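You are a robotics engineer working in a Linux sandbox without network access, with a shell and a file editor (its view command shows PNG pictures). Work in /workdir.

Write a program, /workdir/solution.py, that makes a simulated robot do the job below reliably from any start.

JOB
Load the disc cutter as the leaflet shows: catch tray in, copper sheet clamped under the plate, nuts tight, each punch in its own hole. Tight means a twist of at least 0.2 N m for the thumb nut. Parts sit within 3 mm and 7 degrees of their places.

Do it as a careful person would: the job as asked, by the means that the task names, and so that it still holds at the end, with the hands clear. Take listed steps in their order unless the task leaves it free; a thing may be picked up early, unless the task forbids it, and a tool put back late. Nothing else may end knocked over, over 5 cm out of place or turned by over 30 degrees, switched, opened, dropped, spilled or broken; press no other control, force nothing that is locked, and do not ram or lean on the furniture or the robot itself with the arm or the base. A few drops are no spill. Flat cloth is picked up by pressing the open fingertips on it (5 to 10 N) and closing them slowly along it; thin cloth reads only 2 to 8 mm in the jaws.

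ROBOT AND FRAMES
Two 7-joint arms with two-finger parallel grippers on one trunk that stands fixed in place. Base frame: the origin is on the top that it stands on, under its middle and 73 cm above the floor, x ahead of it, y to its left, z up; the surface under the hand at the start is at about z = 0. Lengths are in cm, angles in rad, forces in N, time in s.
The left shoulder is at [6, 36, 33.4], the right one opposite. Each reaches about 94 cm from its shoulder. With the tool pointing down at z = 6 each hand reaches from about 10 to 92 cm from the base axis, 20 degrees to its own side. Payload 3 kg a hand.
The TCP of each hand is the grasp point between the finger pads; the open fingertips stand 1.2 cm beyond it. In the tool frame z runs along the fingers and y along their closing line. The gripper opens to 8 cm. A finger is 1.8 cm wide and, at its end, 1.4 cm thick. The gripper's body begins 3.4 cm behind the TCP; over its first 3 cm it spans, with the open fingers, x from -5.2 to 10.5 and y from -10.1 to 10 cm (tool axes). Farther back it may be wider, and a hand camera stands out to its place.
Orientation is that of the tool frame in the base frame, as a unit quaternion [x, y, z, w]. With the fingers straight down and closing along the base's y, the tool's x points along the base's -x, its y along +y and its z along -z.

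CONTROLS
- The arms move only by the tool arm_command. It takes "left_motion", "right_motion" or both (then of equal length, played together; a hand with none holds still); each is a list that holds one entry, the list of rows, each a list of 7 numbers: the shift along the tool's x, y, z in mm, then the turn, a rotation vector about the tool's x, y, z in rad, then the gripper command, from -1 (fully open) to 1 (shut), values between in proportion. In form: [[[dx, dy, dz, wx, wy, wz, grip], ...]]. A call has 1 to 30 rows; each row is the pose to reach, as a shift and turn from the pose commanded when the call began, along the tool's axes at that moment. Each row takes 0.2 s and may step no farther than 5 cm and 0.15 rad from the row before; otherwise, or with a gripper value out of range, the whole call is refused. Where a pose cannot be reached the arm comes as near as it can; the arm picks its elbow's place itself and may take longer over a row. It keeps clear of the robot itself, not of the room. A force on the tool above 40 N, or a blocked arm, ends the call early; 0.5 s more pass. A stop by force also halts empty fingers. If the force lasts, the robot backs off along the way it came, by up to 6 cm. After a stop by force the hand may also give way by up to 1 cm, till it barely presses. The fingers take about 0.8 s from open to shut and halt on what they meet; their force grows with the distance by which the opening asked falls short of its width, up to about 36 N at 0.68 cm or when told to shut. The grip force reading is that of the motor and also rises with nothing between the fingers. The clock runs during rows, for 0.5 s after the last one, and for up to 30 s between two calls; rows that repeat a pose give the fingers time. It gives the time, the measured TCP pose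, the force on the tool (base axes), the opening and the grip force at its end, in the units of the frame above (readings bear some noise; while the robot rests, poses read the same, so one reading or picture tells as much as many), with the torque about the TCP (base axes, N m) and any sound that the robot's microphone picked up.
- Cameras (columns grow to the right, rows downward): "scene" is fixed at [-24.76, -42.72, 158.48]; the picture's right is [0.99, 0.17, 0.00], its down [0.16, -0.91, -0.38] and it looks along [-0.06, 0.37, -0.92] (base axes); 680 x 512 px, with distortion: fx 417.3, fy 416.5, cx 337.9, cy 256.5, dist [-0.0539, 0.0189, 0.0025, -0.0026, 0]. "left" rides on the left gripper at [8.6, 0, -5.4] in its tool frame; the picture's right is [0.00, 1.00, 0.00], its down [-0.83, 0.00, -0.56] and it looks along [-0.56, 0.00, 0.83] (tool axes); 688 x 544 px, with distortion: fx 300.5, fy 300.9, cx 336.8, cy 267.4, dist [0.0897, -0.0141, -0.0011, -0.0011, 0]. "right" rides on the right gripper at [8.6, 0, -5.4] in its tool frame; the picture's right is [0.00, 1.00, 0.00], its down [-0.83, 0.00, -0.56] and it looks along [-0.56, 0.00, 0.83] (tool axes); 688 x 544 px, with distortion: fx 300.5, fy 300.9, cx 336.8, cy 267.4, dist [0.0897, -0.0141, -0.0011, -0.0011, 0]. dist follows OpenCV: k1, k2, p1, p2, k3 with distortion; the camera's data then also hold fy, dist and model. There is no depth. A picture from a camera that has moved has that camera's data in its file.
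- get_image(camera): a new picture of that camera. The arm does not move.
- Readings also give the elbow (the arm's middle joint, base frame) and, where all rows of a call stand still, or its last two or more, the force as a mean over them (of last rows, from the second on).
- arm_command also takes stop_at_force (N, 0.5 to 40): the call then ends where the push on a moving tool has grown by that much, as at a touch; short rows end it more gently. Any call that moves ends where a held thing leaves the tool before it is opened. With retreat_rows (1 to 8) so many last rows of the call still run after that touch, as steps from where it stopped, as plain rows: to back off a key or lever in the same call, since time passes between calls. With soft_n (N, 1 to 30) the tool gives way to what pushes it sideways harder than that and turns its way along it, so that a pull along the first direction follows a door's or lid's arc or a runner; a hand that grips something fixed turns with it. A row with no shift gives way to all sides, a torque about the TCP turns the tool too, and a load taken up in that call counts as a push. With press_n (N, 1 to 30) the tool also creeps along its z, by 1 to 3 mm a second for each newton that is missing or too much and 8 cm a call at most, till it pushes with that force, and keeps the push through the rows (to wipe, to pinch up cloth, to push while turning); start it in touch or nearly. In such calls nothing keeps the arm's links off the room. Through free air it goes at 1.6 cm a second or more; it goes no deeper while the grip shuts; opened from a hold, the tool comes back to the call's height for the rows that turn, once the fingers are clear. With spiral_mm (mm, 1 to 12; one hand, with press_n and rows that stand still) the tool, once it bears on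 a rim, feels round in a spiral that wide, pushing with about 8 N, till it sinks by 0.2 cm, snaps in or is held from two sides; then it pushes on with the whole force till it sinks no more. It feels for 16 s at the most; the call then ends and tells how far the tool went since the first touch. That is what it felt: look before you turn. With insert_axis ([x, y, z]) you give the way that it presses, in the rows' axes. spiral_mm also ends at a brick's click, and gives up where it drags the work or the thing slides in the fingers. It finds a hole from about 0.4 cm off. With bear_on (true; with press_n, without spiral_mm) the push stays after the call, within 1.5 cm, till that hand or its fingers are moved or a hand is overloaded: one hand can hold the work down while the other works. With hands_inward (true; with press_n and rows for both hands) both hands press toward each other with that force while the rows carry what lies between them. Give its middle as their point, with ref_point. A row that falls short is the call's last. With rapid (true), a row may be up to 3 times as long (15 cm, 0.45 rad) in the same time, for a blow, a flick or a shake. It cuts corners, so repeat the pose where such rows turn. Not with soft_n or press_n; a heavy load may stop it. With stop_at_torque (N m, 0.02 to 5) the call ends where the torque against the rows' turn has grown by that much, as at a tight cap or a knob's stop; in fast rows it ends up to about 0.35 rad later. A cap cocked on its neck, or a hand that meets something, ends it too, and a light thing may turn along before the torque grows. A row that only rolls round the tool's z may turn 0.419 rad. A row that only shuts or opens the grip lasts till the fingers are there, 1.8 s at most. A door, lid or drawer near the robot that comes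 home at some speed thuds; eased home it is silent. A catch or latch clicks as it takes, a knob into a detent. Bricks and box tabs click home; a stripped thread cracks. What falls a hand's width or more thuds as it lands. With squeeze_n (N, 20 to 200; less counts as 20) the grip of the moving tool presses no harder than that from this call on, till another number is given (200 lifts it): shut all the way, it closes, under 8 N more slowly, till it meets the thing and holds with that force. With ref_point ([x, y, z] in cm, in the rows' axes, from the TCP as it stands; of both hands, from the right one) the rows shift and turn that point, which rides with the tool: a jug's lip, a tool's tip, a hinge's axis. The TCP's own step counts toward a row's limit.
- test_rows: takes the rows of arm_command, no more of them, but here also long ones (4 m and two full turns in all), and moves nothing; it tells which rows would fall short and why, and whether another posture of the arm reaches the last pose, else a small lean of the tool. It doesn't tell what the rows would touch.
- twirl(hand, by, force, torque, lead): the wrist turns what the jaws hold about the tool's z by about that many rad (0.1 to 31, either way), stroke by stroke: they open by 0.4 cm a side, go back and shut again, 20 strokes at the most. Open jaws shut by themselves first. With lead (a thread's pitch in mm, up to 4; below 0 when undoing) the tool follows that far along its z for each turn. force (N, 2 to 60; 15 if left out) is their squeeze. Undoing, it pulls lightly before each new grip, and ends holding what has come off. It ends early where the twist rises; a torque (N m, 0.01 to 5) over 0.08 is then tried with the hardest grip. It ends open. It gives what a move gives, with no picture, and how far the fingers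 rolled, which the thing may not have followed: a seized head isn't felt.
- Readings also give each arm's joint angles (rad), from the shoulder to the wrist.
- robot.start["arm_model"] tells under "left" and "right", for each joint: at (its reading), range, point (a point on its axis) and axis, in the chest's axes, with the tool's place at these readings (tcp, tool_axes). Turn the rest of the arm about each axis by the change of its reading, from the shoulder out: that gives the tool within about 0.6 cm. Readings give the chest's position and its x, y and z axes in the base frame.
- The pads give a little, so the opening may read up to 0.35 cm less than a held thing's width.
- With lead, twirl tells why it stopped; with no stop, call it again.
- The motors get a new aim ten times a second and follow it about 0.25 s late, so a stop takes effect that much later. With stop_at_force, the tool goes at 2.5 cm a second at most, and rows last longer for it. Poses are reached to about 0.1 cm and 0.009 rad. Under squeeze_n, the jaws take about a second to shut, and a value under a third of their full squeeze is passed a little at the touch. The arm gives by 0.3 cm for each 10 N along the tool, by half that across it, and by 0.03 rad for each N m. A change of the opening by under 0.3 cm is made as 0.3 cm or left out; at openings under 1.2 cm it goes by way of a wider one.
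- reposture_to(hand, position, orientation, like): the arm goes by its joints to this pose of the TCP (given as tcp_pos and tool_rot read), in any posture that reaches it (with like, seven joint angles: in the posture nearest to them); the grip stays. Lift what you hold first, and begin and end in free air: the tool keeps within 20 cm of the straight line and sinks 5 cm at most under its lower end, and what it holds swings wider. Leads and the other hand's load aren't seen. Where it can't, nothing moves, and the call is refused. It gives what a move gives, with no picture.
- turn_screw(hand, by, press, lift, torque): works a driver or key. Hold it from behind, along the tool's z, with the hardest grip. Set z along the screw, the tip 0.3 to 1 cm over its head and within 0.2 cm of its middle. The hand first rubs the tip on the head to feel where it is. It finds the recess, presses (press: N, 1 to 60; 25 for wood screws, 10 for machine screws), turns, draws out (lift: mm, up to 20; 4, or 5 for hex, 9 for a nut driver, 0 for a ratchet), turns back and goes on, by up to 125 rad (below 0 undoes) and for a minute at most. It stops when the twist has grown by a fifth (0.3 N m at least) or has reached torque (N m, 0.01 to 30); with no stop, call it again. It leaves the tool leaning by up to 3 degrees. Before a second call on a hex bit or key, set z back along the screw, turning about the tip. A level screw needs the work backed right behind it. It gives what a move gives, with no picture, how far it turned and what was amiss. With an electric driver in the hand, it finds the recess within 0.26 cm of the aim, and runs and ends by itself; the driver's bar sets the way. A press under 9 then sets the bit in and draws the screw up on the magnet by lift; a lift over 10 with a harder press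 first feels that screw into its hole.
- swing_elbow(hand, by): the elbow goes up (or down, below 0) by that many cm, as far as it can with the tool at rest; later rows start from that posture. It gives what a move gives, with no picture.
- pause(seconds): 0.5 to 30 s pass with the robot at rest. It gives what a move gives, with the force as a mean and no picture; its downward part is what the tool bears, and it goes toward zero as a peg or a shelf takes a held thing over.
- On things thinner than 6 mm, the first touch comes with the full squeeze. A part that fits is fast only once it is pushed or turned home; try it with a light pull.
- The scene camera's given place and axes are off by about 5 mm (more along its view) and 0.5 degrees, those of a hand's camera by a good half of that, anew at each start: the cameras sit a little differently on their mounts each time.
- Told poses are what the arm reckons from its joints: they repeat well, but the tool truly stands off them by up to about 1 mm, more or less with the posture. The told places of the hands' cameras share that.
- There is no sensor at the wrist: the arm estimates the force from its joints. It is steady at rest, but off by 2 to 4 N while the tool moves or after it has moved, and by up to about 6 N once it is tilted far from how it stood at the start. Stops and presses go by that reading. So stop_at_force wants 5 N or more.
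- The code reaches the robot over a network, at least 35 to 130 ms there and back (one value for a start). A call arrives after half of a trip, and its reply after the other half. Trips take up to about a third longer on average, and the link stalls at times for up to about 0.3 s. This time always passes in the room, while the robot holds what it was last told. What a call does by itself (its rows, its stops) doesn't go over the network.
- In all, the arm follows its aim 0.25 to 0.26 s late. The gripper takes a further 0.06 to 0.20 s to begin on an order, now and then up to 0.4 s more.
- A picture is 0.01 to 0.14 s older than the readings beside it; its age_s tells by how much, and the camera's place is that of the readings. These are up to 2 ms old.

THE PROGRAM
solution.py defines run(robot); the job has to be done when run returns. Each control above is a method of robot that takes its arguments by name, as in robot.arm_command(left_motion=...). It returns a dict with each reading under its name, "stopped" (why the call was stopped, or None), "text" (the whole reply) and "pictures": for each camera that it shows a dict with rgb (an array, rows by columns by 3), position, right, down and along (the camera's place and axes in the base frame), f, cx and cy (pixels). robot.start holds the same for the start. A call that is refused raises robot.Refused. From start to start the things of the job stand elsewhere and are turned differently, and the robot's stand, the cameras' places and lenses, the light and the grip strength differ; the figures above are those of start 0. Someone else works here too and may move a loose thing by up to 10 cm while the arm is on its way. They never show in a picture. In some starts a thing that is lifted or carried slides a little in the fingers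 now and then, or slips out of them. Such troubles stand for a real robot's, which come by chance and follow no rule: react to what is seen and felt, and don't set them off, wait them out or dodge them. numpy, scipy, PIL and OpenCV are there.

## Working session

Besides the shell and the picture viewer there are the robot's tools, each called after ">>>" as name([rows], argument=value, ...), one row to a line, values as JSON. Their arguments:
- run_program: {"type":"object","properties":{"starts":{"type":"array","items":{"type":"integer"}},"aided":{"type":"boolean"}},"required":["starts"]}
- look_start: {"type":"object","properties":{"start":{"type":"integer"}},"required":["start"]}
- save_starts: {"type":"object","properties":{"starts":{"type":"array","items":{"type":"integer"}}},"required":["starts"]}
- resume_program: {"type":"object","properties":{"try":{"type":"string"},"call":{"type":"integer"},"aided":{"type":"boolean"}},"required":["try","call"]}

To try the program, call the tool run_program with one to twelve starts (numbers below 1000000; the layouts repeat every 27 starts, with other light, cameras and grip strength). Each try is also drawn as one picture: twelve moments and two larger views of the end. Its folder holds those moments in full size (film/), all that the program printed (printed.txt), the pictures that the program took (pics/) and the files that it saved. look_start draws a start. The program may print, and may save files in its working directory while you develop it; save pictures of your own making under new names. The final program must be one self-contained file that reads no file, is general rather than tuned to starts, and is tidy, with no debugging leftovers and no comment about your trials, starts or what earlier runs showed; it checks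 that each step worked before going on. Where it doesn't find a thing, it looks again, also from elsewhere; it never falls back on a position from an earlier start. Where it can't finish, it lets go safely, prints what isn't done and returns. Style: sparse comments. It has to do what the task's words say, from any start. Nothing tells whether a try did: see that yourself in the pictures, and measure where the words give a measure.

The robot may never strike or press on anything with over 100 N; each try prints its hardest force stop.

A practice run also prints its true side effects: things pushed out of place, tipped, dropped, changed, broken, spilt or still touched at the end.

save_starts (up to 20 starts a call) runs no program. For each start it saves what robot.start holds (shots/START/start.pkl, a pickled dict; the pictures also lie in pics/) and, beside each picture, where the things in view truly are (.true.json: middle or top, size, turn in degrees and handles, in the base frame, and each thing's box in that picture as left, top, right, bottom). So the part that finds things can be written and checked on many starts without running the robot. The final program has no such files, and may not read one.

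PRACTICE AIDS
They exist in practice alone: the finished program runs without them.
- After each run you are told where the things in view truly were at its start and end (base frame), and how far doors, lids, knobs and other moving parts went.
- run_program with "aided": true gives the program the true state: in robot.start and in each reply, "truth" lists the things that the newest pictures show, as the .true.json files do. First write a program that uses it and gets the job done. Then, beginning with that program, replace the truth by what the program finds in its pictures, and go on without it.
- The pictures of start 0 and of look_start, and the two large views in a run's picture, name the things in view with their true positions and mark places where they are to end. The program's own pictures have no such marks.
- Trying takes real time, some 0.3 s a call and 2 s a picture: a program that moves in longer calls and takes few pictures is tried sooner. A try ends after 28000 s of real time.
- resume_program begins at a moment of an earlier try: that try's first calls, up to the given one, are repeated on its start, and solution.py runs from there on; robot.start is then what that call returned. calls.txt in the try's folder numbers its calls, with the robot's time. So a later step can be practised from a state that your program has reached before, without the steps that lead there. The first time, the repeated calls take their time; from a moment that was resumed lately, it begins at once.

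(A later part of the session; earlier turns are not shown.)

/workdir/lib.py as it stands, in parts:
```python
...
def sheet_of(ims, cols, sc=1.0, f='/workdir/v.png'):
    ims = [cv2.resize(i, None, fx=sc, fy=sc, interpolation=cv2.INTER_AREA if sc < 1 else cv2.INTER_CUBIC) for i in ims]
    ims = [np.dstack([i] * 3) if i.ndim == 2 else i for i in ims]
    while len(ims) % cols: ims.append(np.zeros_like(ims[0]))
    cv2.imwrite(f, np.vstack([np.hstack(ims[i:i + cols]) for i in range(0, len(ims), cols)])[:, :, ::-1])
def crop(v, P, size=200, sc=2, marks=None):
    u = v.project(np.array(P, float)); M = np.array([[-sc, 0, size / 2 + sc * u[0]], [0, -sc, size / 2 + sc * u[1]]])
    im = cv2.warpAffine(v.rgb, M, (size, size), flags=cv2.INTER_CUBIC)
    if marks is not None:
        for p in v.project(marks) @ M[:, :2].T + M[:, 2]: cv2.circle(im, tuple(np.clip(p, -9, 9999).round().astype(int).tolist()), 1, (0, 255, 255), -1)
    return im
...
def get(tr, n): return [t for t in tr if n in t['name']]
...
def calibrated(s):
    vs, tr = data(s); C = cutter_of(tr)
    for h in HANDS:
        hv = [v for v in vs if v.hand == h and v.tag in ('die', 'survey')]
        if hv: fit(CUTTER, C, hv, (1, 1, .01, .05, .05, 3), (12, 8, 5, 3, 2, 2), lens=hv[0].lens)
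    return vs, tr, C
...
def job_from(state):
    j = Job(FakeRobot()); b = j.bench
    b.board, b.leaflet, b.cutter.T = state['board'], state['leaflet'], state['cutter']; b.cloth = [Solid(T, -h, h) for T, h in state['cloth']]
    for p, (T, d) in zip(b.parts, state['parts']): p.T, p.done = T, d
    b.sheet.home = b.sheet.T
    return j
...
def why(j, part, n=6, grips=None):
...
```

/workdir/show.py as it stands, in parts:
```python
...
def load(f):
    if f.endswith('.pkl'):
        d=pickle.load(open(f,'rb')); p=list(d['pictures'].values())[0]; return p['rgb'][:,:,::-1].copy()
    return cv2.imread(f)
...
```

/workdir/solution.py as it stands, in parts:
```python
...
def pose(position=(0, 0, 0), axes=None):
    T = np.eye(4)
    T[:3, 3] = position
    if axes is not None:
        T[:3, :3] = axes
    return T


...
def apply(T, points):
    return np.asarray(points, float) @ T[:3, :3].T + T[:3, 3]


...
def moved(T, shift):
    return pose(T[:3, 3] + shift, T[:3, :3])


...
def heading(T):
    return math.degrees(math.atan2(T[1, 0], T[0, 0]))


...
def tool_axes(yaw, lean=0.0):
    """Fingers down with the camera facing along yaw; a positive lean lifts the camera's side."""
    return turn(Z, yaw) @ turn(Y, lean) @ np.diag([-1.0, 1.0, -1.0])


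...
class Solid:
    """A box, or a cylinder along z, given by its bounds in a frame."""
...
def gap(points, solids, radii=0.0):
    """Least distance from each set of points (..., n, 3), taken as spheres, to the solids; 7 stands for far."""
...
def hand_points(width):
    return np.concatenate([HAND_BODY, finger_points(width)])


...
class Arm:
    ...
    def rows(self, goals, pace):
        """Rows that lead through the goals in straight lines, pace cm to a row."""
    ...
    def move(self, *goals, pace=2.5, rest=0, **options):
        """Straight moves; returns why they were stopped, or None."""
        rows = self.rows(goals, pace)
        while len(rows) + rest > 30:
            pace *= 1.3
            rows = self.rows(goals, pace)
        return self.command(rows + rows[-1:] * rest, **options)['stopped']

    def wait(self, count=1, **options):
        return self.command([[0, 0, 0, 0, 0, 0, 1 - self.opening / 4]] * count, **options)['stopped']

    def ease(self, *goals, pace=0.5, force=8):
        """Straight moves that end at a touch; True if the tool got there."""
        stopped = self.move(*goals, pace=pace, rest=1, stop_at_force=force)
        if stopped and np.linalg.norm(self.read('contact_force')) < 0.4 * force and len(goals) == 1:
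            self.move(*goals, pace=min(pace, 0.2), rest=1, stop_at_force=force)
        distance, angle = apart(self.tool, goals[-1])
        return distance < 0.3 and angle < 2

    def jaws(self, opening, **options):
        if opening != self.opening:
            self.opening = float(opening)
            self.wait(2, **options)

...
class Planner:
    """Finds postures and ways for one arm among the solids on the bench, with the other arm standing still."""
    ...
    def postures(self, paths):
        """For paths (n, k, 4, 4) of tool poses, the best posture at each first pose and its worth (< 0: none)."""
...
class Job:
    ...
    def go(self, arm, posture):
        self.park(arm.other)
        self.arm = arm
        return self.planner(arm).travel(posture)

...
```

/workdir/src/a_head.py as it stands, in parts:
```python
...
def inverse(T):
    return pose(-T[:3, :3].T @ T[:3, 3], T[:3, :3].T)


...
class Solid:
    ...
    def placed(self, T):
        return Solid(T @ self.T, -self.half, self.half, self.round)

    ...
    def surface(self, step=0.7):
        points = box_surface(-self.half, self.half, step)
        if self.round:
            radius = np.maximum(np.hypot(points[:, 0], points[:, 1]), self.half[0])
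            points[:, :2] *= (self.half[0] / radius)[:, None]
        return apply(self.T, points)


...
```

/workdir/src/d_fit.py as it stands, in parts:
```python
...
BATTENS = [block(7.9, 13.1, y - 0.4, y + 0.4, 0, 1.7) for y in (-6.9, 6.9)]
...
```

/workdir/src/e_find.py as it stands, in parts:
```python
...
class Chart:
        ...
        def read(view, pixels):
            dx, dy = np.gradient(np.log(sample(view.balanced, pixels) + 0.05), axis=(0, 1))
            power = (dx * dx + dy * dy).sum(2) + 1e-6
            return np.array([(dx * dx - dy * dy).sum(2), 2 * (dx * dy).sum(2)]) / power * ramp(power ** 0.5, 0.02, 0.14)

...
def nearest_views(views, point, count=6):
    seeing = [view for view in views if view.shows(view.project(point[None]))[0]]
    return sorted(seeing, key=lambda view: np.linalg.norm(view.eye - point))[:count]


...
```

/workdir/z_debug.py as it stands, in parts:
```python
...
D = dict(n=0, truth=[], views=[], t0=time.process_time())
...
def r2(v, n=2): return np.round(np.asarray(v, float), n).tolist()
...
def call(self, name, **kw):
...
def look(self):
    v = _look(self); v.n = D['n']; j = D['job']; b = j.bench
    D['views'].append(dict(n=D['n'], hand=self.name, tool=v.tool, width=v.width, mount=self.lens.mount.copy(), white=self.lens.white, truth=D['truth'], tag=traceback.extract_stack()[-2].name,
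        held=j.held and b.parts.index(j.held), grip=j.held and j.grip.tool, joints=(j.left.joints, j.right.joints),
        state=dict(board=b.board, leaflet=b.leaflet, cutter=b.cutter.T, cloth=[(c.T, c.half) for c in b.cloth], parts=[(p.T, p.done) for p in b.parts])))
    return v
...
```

```bash
cd /workdir; cat > t.py <<'E'
exec(open('lib.py').read())
d=pickle.load(open(glob.glob('runs/017*/views.pkl')[0],'rb'))
st=[v for v in d['views'] if v['n']>=100][0]['state']
st['parts']=[(T,dn or i<2) for i,(T,dn) in enumerate(st['parts'])]
j=job_from(st); print(inverse(j.bench.board)@j.bench.leaflet)
why(j,j.bench.plate,10)
pickle.dump([v for v in d['views'] if v['n']>=52][0]['state'],open('bench13.pkl','wb'))
E
python t.py; cat mkbench.py; cat e5.py | head -60
```

```text
[[ 9.99719401e-01  2.36859015e-02  3.10441719e-04  1.62559664e+01]
 [-2.36858137e-02  9.99719412e-01 -2.83498394e-04 -2.21298703e+00]
 [-3.17069528e-04  2.76065780e-04  9.99999912e-01  1.80095076e-02]
 [ 0.00000000e+00  0.00000000e+00  0.00000000e+00  1.00000000e+00]]
    y90 l0 grip [ 0.   -1.2   1.77] [-0.12  0.6 ] {'tb': -0.15, 'rb': 0.13} ik L/R [1.0, 1.0]
    y-90 l-0 grip [ 0.   -1.2   1.77] [ 0.12 -0.6 ] {'tb': -0.15, 'rb': 0.13} ik L/R [1.0, 1.0]
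    y90 l0 grip [0.   0.   1.77] [-0.12  0.6 ] {'tb': -0.16, 'rb': 0.15} ik L/R [0.9, 1.0]
    y-90 l-0 grip [0.   0.   1.77] [ 0.12 -0.6 ] {'tb': -0.16, 'rb': 0.15} ik L/R [1.0, 1.0]
    y90 l0 grip [0.   1.2  1.77] [-0.12  0.6 ] {'tb': -0.16, 'rb': 0.17} ik L/R [0.7, 1.0]
    y-90 l-0 grip [0.   1.2  1.77] [ 0.12 -0.6 ] {'tb': -0.16, 'rb': 0.17} ik L/R [1.0, 1.0]
    y90 l0 grip [0.   1.2  1.77] [-0.12  0.  ] {'tb': -0.15, 'rb': -0.34} ik L/R [0.7, 1.0]
    y-90 l-0 grip [0.   1.2  1.77] [0.12 0.  ] {'tb': -0.15, 'rb': -0.34} ik L/R [1.0, 1.0]
    y90 l0 grip [0.   0.   1.77] [-0.12  0.  ] {'tb': -0.15, 'rb': -0.37} ik L/R [0.9, 1.0]
    y-90 l-0 grip [0.   0.   1.77] [0.12 0.  ] {'tb': -0.15, 'rb': -0.37} ik L/R [1.0, 1.0]
exec(open('lib.py').read())
for s in map(int,sys.argv[1:]):
    vs,tr,C=calibrated(s)
    b=Bench(trunk_solids()); b.find_board(vs[:1]); b.find_cutter(vs); b.find_surroundings([v for v in vs if v.tag in('survey','die')]); b.find_parts(vs)
    print(s,compare(b,tr),[round(float(p.score),2) for p in b.parts],'num',[round(float(number_seen(p.size,p.T,vs,b.screens(p))),1) for p in b.punches])
    pickle.dump(dict(board=b.board, leaflet=b.leaflet, cutter=b.cutter.T, cloth=[(c.T, c.half) for c in b.cloth], parts=[(p.T, p.done) for p in b.parts]),open(f'bench{s}.pkl','wb'))

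import pickle
def run(robot):
    link = Link(robot); arms = {h: Arm(link, h) for h in HANDS}
    truth = {}
    def note(r):
        for t in r.get('truth', []): truth[(t['name'], tuple(np.round(t['centre'], 0)))] = t
    note(robot.start)
    shots = []
    def look(h, tag):
        a = arms[h]; a.wait(); r = robot.get_image(camera=h); note(r)
        shots.append(dict(tag=tag, hand=h, picture=r['pictures'][h], tool=a.tool, width=a.width, joints=a.joints))
    room = [Solid(pose(), (-50, 54, 0), (100, 90, 150)), Solid(pose(), (42, -20, 0), (70, 40, 27))]; things = []; supports = [Solid(pose(), (-5, -60, -10), (90, 70, 0))]
    def P(h): return Planner(arms[h], arms['left' if h == 'right' else 'right'], room, things, supports)
    for a in arms.values(): a.move(moved(a.tool, Z * max(1, 37 - a.tool[2, 3])), pace=3)
    PARK = {'left': pose((46, 40, 45), tool_axes(0)), 'right': pose((38, -50, 40), tool_axes(0))}
    def visit(h, T, tag=None):
        ok = P(h).visit(T)
        if not ok: print('no way', h, tag)
        if ok and tag: look(h, tag)
        return ok
    visit('left', [PARK['left']])
    visit('right', [pose((37, -2, 32), tool_axes(0, 20))], 'survey')
    def get(n): return [t for t in truth.values() if t['name'] == n]
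    C = pose(np.array(get('disc cutter base')[0]['centre']) * [1, 1, 0])
    lf = get('leaflet')[0]; L = pose(np.array(lf['centre']) * [1, 1, 0], turn(Z, lf['yaw'] + 90)) @ pose((-9.65, 0, 0))
    room[:] = [Solid(C, (-90, 52.3, 0), (100, 90, 150)), Solid(C, (40.5, -90, 0), (60, 90, 150)), Solid(L @ pose(axes=turn(Y, 26.8)), (0, -21, 0), (6, 21, 29.7))]
    things[:] = [Solid(C, (-4, -10.4, 0), (4, 10.4, 8))]
    def close(h):
        for t in list(truth.values()):
            n = t['name']; c = np.array(t['centre'])
            if not any(k in n for k in ('punch', 'nut', 'tray', 'plate', 'sheet')): continue
            rl = np.hypot(c[0] - 6, c[1] - 36); rr = np.hypot(c[0] - 6, c[1] + 36)
            mine = 'right' if rl < 31 else 'left' if rr < 31 else 'left' if c[1] > 6 else 'right'
            if mine != h: continue
            s = 1 if h == 'right' else -1
            special = t['tilt'] > 2
            if not special and hash(n) % 2 and 'plate' not in n: continue
            yaws = [[90, 120, 45, 135], [0, 20, 180, 160, 135]] if special else [[0, 45, 90, 135]]
            for ys in yaws:
                visit(h, [pose(c, tool_axes(s * y, l)) @ pose((0, 0, -d)) for d in (8, 11) for l in (0, -20, 20) for y in ys], n)
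    for h, s in (('right', -1), ('left', 1)):
        for p, y, l in (((2, 26, 30), 0, 20), ((14, 25, 30), 0, 8), ((-6, 9, 30), 180, 12)):
            visit(h, [C @ pose((p[0] + dx, s * (p[1] - dy), p[2]), tool_axes(-s * y, l)) for dx, dy in ((0, 0), (3, 3), (6, 6), (10, 6))], 'survey')
        for p, y, l in (((-3, 0, 15), 180, 0), ((0, 1, 15), 90, 0), ((3, 0, 15), 0, 0)):
            visit(h, [C @ pose((p[0], s * p[1], p[2] + dz), tool_axes(-s * y, l)) for dz in (0, 3, 6)], 'die')
        close(h)
        visit(h, [PARK[h]])
    pickle.dump(dict(shots=shots, truth=list(truth.values())), open('data.pkl', 'wb'))
    print(len(shots), 'pictures', link.reading['time_s'])
```

```bash
cd /workdir; cat ehead.py; cat build.sh dev.sh; cat e7.py | head -40; python - <<'E'
import json,glob
for s in range(27):
    seen={}
    for c in ('scene','left','right'):
        for t in json.load(open(f'shots/{s}/pics/000_{c}.true.json'))['things']: seen[t['name']]=t
    b=seen.get('disc cutter base') ; l=seen.get('leaflet')
    if b and l: print(s, round(l['centre'][0]-9.65-b['centre'][0],1), round(l['centre'][1]-b['centre'][1],1), l['yaw'], end=' | ')
E
```

```text
import pickle
class Lab:
    def __init__(s, robot, C):
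        s.robot = robot; s.C = C
        if 'arm_model' not in robot.start: print('no arm model in start', list(robot.start))
        s.link = Link(robot); s.arms = {h: Arm(s.link, h) for h in HANDS}; s.shots = []
        for a in s.arms.values(): a.opening = a.width if a.read('finger_force') < 5 else 0
        s.room = [Solid(C, (-90, 52.3, 0), (100, 90, 150)), Solid(pose((45.5, 0, 0), turn(Y, 26.8)), (0, -20, 0), (6, 40, 29.7))]; s.things = [Solid(C, (-4, -10.4, 0), (4, 10.4, 5))]; s.supports = [Solid(pose(), (-5, -60, -10), (90, 70, 0))]
    def look(s, h, tag):
        a = s.arms[h]; a.wait(); r = s.robot.get_image(camera=h)
        s.shots.append(dict(tag=tag, hand=h, picture=r['pictures'][h], tool=a.tool, width=a.width, joints=a.joints, truth=r.get('truth')))
        pickle.dump(dict(shots=s.shots, truth=[]), open('phys.pkl', 'wb'))
        for t in r.get('truth', []):
            if tag.split()[0] in t['name']: print('   truth', t['name'], np.round(np.array(t['centre']) - s.C[:3, 3], 2), t['yaw'], t['tilt'])
    def st(s, a, tag):
        r = s.link.reading
        print(tag, 'pos', np.round(a.tool[:3, 3] - s.C[:3, 3], 2).tolist(), 'F', a.read('contact_force'), 'w', a.width, 'ff', a.read('finger_force'), 'stop', (r['stopped'] or '')[:90], 't', r['time_s'])
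    def extra(s):
        print('   >>', [l for l in s.link.reading['text'].splitlines() if not l.startswith(('left_', 'right_', 'chest', 'time_s'))])
    def visit(s, h, T):
        if not Planner(s.arms[h], s.arms['left' if h == 'right' else 'right'], s.room, s.things, s.supports).visit([T]): print('no way', h); raise SystemExit
#!/bin/bash
cat "$@" > /workdir/solution.py
#!/bin/bash
cd /workdir; ./build.sh src/*.py z_debug.py "$@"; python3 -m pyflakes solution.py 2>/dev/null | head; python3 -c "import ast;ast.parse(open('solution.py').read())"
def run(robot):
    C = pose((28.6, 9.1, 0)); b = Lab(robot, C); R = b.arms['right']; st, look = b.st, b.look
    R.move(moved(R.tool, -1.0 * Z), pace=0.1, stop_at_force=6); st(R, 'touch'); look('right', 'nut touch')
    for k in range(4):
        b.link.call('twirl', hand='right', by=25, force=15, torque=0.3, lead=1.25); st(R, 'twirl'); b.extra(); R.opening = R.width; look('right', 'nut twirled')
        if 'twist' in b.link.reading['text'] or 'tight' in b.link.reading['text']: break
0 18.8 1.1 -89.0 | 1 18.0 -0.5 -93.0 | 2 17.0 -1.6 -92.0 | 3 17.8 -2.8 -88.0 | 4 19.4 3.0 -92.0 | 5 19.0 1.1 -93.0 | 6 16.8 2.1 -89.0 | 7 18.0 -0.6 -88.0 | 8 18.6 -1.4 -92.0 | 9 18.5 4.1 -94.0 | 10 17.5 0.3 -94.0 | 11 19.1 -1.0 -87.0 | 12 19.0 -2.9 -90.0 | 13 16.2 -2.3 -91.0 | 14 19.8 2.7 -89.0 | 15 17.4 -1.9 -88.0 | 16 19.1 -4.3 -91.0 | 18 18.8 0.6 -87.0 | 20 20.0 -4.2 -90.0 | 21 19.0 4.2 -90.0 | 22 18.9 1.5 -93.0 | 23 17.1 -1.8 -94.0 | 24 17.6 -2.3 -93.0 | 25 18.0 1.6 -86.0 | 
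```

View /workdir/start0/pics/000_scene.png

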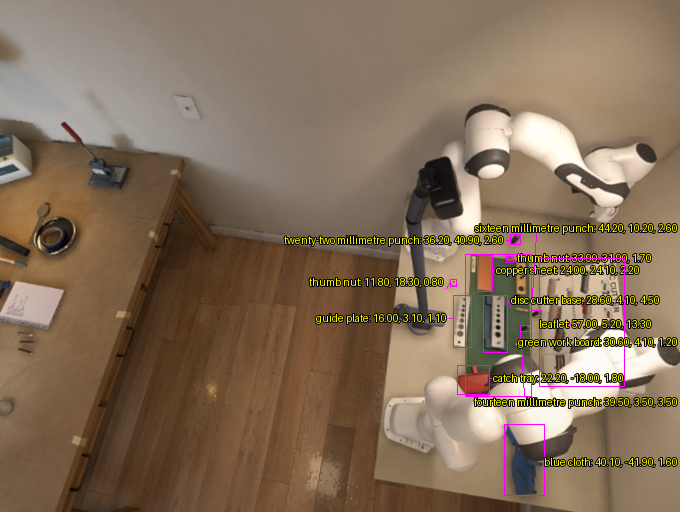

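```bash
cd /workdir; cat > mkexp.py <<'E'
# mkexp.py START_OR_PKL expfile -> solution.py with a known bench
import sys,pickle,glob
src=''.join(open(f).read() for f in sorted(glob.glob('src/*.py')))+open('z_debug.py').read()
a=sys.argv[1]; st=pickle.load(open(a if a.endswith('pkl') else f'bench{a}.pkl','rb'))
def plain(v):
    import numpy as np
    if isinstance(v,np.ndarray): return v.tolist()
    if isinstance(v,(list,tuple)): return [plain(x) for x in v]
    if isinstance(v,dict): return {k:plain(x) for k,x in v.items()}
    return bool(v) if isinstance(v,np.bool_) else v
src+=f'''
STATE = {plain(st)!r}
def known_job(robot):
    j = Job(robot); b = j.bench; A = lambda v: None if v is None else np.array(v)
    b.board, b.leaflet, b.cutter.T = A(STATE['board']), A(STATE['leaflet']), A(STATE['cutter']); b.cloth = [Solid(A(T), -A(h), A(h)) for T, h in STATE['cloth']]
    for p, (T, d) in zip(b.parts, STATE['parts']): p.T, p.done = A(T), d
    b.sheet.home = b.sheet.T
    for arm, (mount, white) in zip((j.left, j.right), STATE.get('lenses', ())): arm.lens.mount, arm.lens.white = A(mount), A(white)
    return j
def tell(j, tag, name=None):
    a = j.arm; r = j.link.reading
    print(tag, 'tcp', r2(a.tool[:3, 3] - j.bench.board[:3, 3]), 'F', r2(a.read('contact_force'), 1), 'w', a.width, 'ff', a.read('finger_force'), (r['stopped'] or '')[:60])
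    if name:
        a.look()
        for t in D['truth']:
            if name in t['name']: print('    ', t['name'], r2(np.array(t['centre']) - j.bench.board[:3, 3]), t['yaw'], t['tilt'])
'''+open(sys.argv[2]).read()
open('solution.py','w').write(src)
E
cat > x1.py <<'E'
def run(robot):
    j = known_job(robot); b = j.bench; P = b.plate; arm = j.right
    for a in (j.left, j.right): a.move(moved(a.tool, max(1, 37 - a.tool[2, 3]) * Z), pace=3)
    def tool(dy, aside=0, yaw=90): return P.T @ pose((aside, dy, 1.45), tool_axes(yaw, 0))
    hover = tool(6.5) @ pose(-7 * Z)
    pl = Planner(arm, arm.other, arm.other.rest, b); pl.trunk = pl.trunk[1:]
    q, w = pl.postures(np.array([[hover, tool(6.5)]])); print(w, heading(P.T))
    print(j.go(arm, q[0])); arm.jaws(5.6)
    for dy in (6.5, 5, 4, 3, 1.5, 0):
        for aside in (0, 1):
            T = tool(dy, aside); r = j.link.call('test_rows', right_motion=[arm.rows([T @ pose(-7 * Z), T], 3)])
            print(dy, aside, 'model gap %.2f' % gap(apply(T, hand_points(5.6)), b.trunk), r['text'][:140].replace('\n', ' '))
    print(arm.ease(tool(6.5))); tell(j, 'down', 'plate')
    arm.jaws(0, squeeze_n=200); tell(j, 'shut', 'plate')
    for k in (1, 2, 3):
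        arm.ease(moved(arm.tool, k * Z), force=20); tell(j, 'up', 'plate')
    arm.wait(15); tell(j, 'wait', 'plate')
E
python mkexp.py 0 x1.py
```

```text
(no output)
```

>>> run_program(starts=[0], aided=true)

```text
start 0: the program ran to its end; ended at 28 s after 36 calls; force stops 0; side effects: cutter plate is still touched; picture: runs/018_start0/film.png
truly, at the start (base frame, cm): catch tray middle [22.2, -18.0, 1.8], turned -165.0 degrees; copper sheet middle [24.0, 24.1, 2.2], turned -90.0 degrees; guide plate middle [16.0, 3.1, 1.1], turned -94.0 degrees; ten millimetre punch middle [38.6, 24.1, 3.5], turned -90.0 degrees; fourteen millimetre punch middle [39.5, 3.5, 3.5], turned -20.0 degrees; sixteen millimetre punch middle [44.2, 10.2, 2.6], turned 72.0 degrees; nineteen millimetre punch middle [42.2, -18.2, 3.5], turned -152.0 degrees; twenty-two millimetre punch middle [36.2, 40.9, 2.6], turned -88.0 degrees; thumb nut middle [11.8, 18.3, 0.8], turned -135.0 degrees; thumb nut middle [33.9, 31.9, 1.7], turned -133.0 degrees; leaflet middle [57.0, 5.2, 13.3], turned -89.0 degrees; green work board middle [30.6, 4.1, 1.2], turned -90.0 degrees; disc cutter base middle [28.6, 4.1, 4.5], turned -90.0 degrees; blue cloth middle [40.1, -41.9, 1.6], its own corners [[44.8, -51.9, 0.5], [39.6, -42.2, 0.1], [31.0, -30.8, 0.1], [46.8, -43.8, 0.1]], 26% lying open
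truly, at the end (base frame, cm): catch tray middle [22.2, -18.0, 1.8], turned -165.0 degrees; copper sheet middle [24.0, 24.1, 2.2], turned -90.0 degrees; guide plate middle [16.5, 3.6, 4.6], turned -90.0 degrees; ten millimetre punch middle [38.6, 24.1, 3.5], turned -90.0 degrees; sixteen millimetre punch middle [44.2, 10.2, 2.6], turned 72.0 degrees; nineteen millimetre punch middle [42.2, -18.2, 3.5], turned -152.0 degrees; twenty-two millimetre punch middle [36.2, 40.9, 2.6], turned -88.0 degrees; thumb nut middle [33.9, 31.9, 1.7], turned -133.0 degrees; disc cutter base middle [28.6, 4.1, 4.5], turned -90.0 degrees; green work board middle [30.6, 4.1, 1.2], turned -90.0 degrees; leaflet middle [57.0, 5.2, 13.3], turned -89.0 degrees
[0.91488947] -4.223857868483388
True
6.5 0 model gap 3.45 every row is in reach
6.5 1 model gap 3.91 every row is in reach
5 0 model gap 2.12 every row is in reach
5 1 model gap 2.67 every row is in reach
4 0 model gap 1.29 every row is in reach
4 1 model gap 1.90 every row is in reach
3 0 model gap 0.51 every row is in reach
3 1 model gap 1.20 every row is in reach
1.5 0 model gap -0.50 every row is in reach
1.5 1 model gap 0.32 every row is in reach
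0 0 model gap -0.82 right hand would fall short: row 6 (row 6: the arm would meet the robot's body; short by 0.4 cm and 0.0 rad; no clear posture reaches the la
0 1 model gap -0.23 every row is in reach
True
down tcp [-12.39, 5.52, 2.17] F [0.7, 0.2, 1.3] w 5.6 ff 0.1 stopped in row 3 (right hand): the force on the tool changed
     guide plate [-12.62, -0.99, 1.11] -94.0 13
shut tcp [-12.4, 5.54, 2.17] F [0.6, 0.5, 0.6] w 4.2 ff 35.6 
     guide plate [-12.62, -0.99, 1.11] -94.0 13
up tcp [-12.37, 5.53, 3.19] F [-1.4, 0.6, -6.0] w 4.2 ff 36.1 
     guide plate [-12.52, -0.99, 1.71] -94.0 13
up tcp [-12.38, 5.54, 5.17] F [-1.6, -0.2, -4.2] w 4.2 ff 36.0 
     guide plate [-12.32, -0.79, 2.81] -92.0 16
up tcp [-12.39, 5.52, 8.17] F [-1.1, 0.7, -6.0] w 4.19 ff 36.0 
     guide plate [-12.12, -0.49, 4.61] -90.0 25
wait tcp [-12.39, 5.52, 8.16] F [-0.9, 1.0, -6.1] w 4.19 ff 36.4 
     guide plate [-12.12, -0.49, 4.61] -90.0 25
```

```bash
cd /workdir; cat > t.py <<'E'
exec(open('lib.py').read())
vs,tr,C=calibrated(11); j=job_from(pickle.load(open('bench11.pkl','rb'))); b=j.bench; P=b.plate
print(get(tr,'plate')); print((inverse(b.board)@P.T).round(2))
near=nearest_views(vs,P.middle,6)
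marks=np.concatenate([s.placed(b.board).surface(0.4) for s in BATTENS[:2]]); marks=marks[marks[:,2]>1.6]
sheet_of([crop(v,P.middle,480,1.3,marks) for v in near],3)
E
python t.py
```

```text
[{'name': 'guide plate', 'centre': [41.8, 11.0, 2.1], 'size': [20.0, 4.2, 1.2], 'yaw': 89.0, 'tilt': 13, 'foot_top_z': [0.9, 3.4]}]
[[-0.98 -0.01 -0.21  8.25]
 [ 0.01 -1.    0.02  1.76]
 [-0.21  0.02  0.98  1.53]
 [ 0.    0.    0.    1.  ]]
```

View /workdir/v.png

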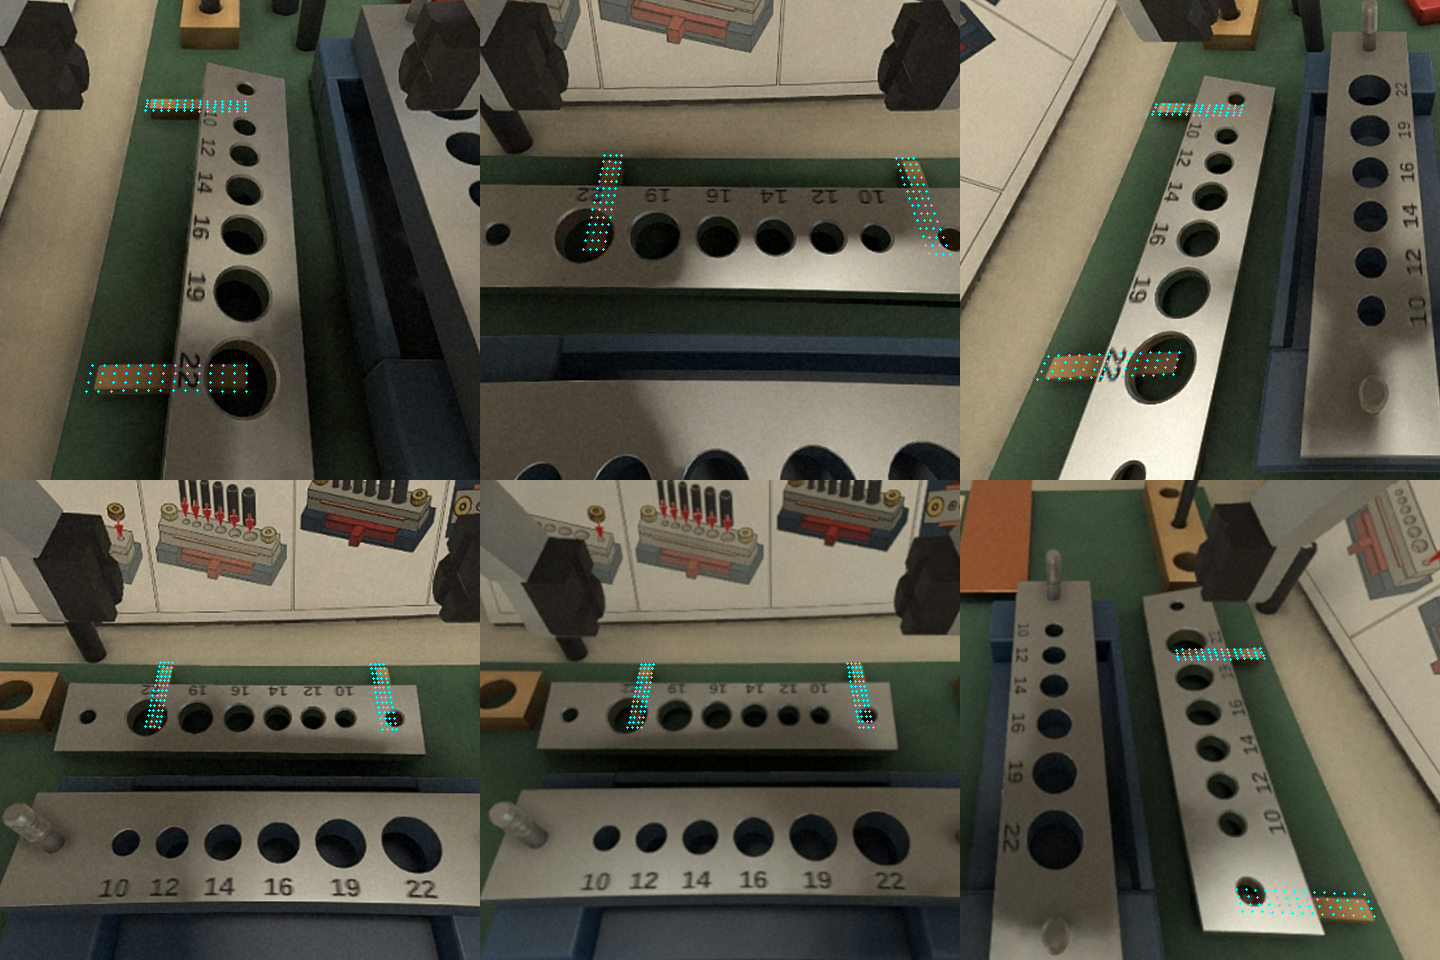

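```bash
cd /workdir; cat > t.py <<'E'
exec(open('lib.py').read())
vs,tr,C=calibrated(0); j=job_from(pickle.load(open('bench0.pkl','rb'))); b=j.bench
near=nearest_views(vs,apply(b.board,(10.5,0,1.7)),4)
marks=np.concatenate([s.placed(b.board).surface(0.65) for s in BATTENS[:2]]); marks=marks[marks[:,2]>1.6]
sheet_of([crop(v,apply(b.board,(10.5,0,1.7)),480,1.3,marks) for v in near],2)
E
python t.py
```

```text
(no output)
```

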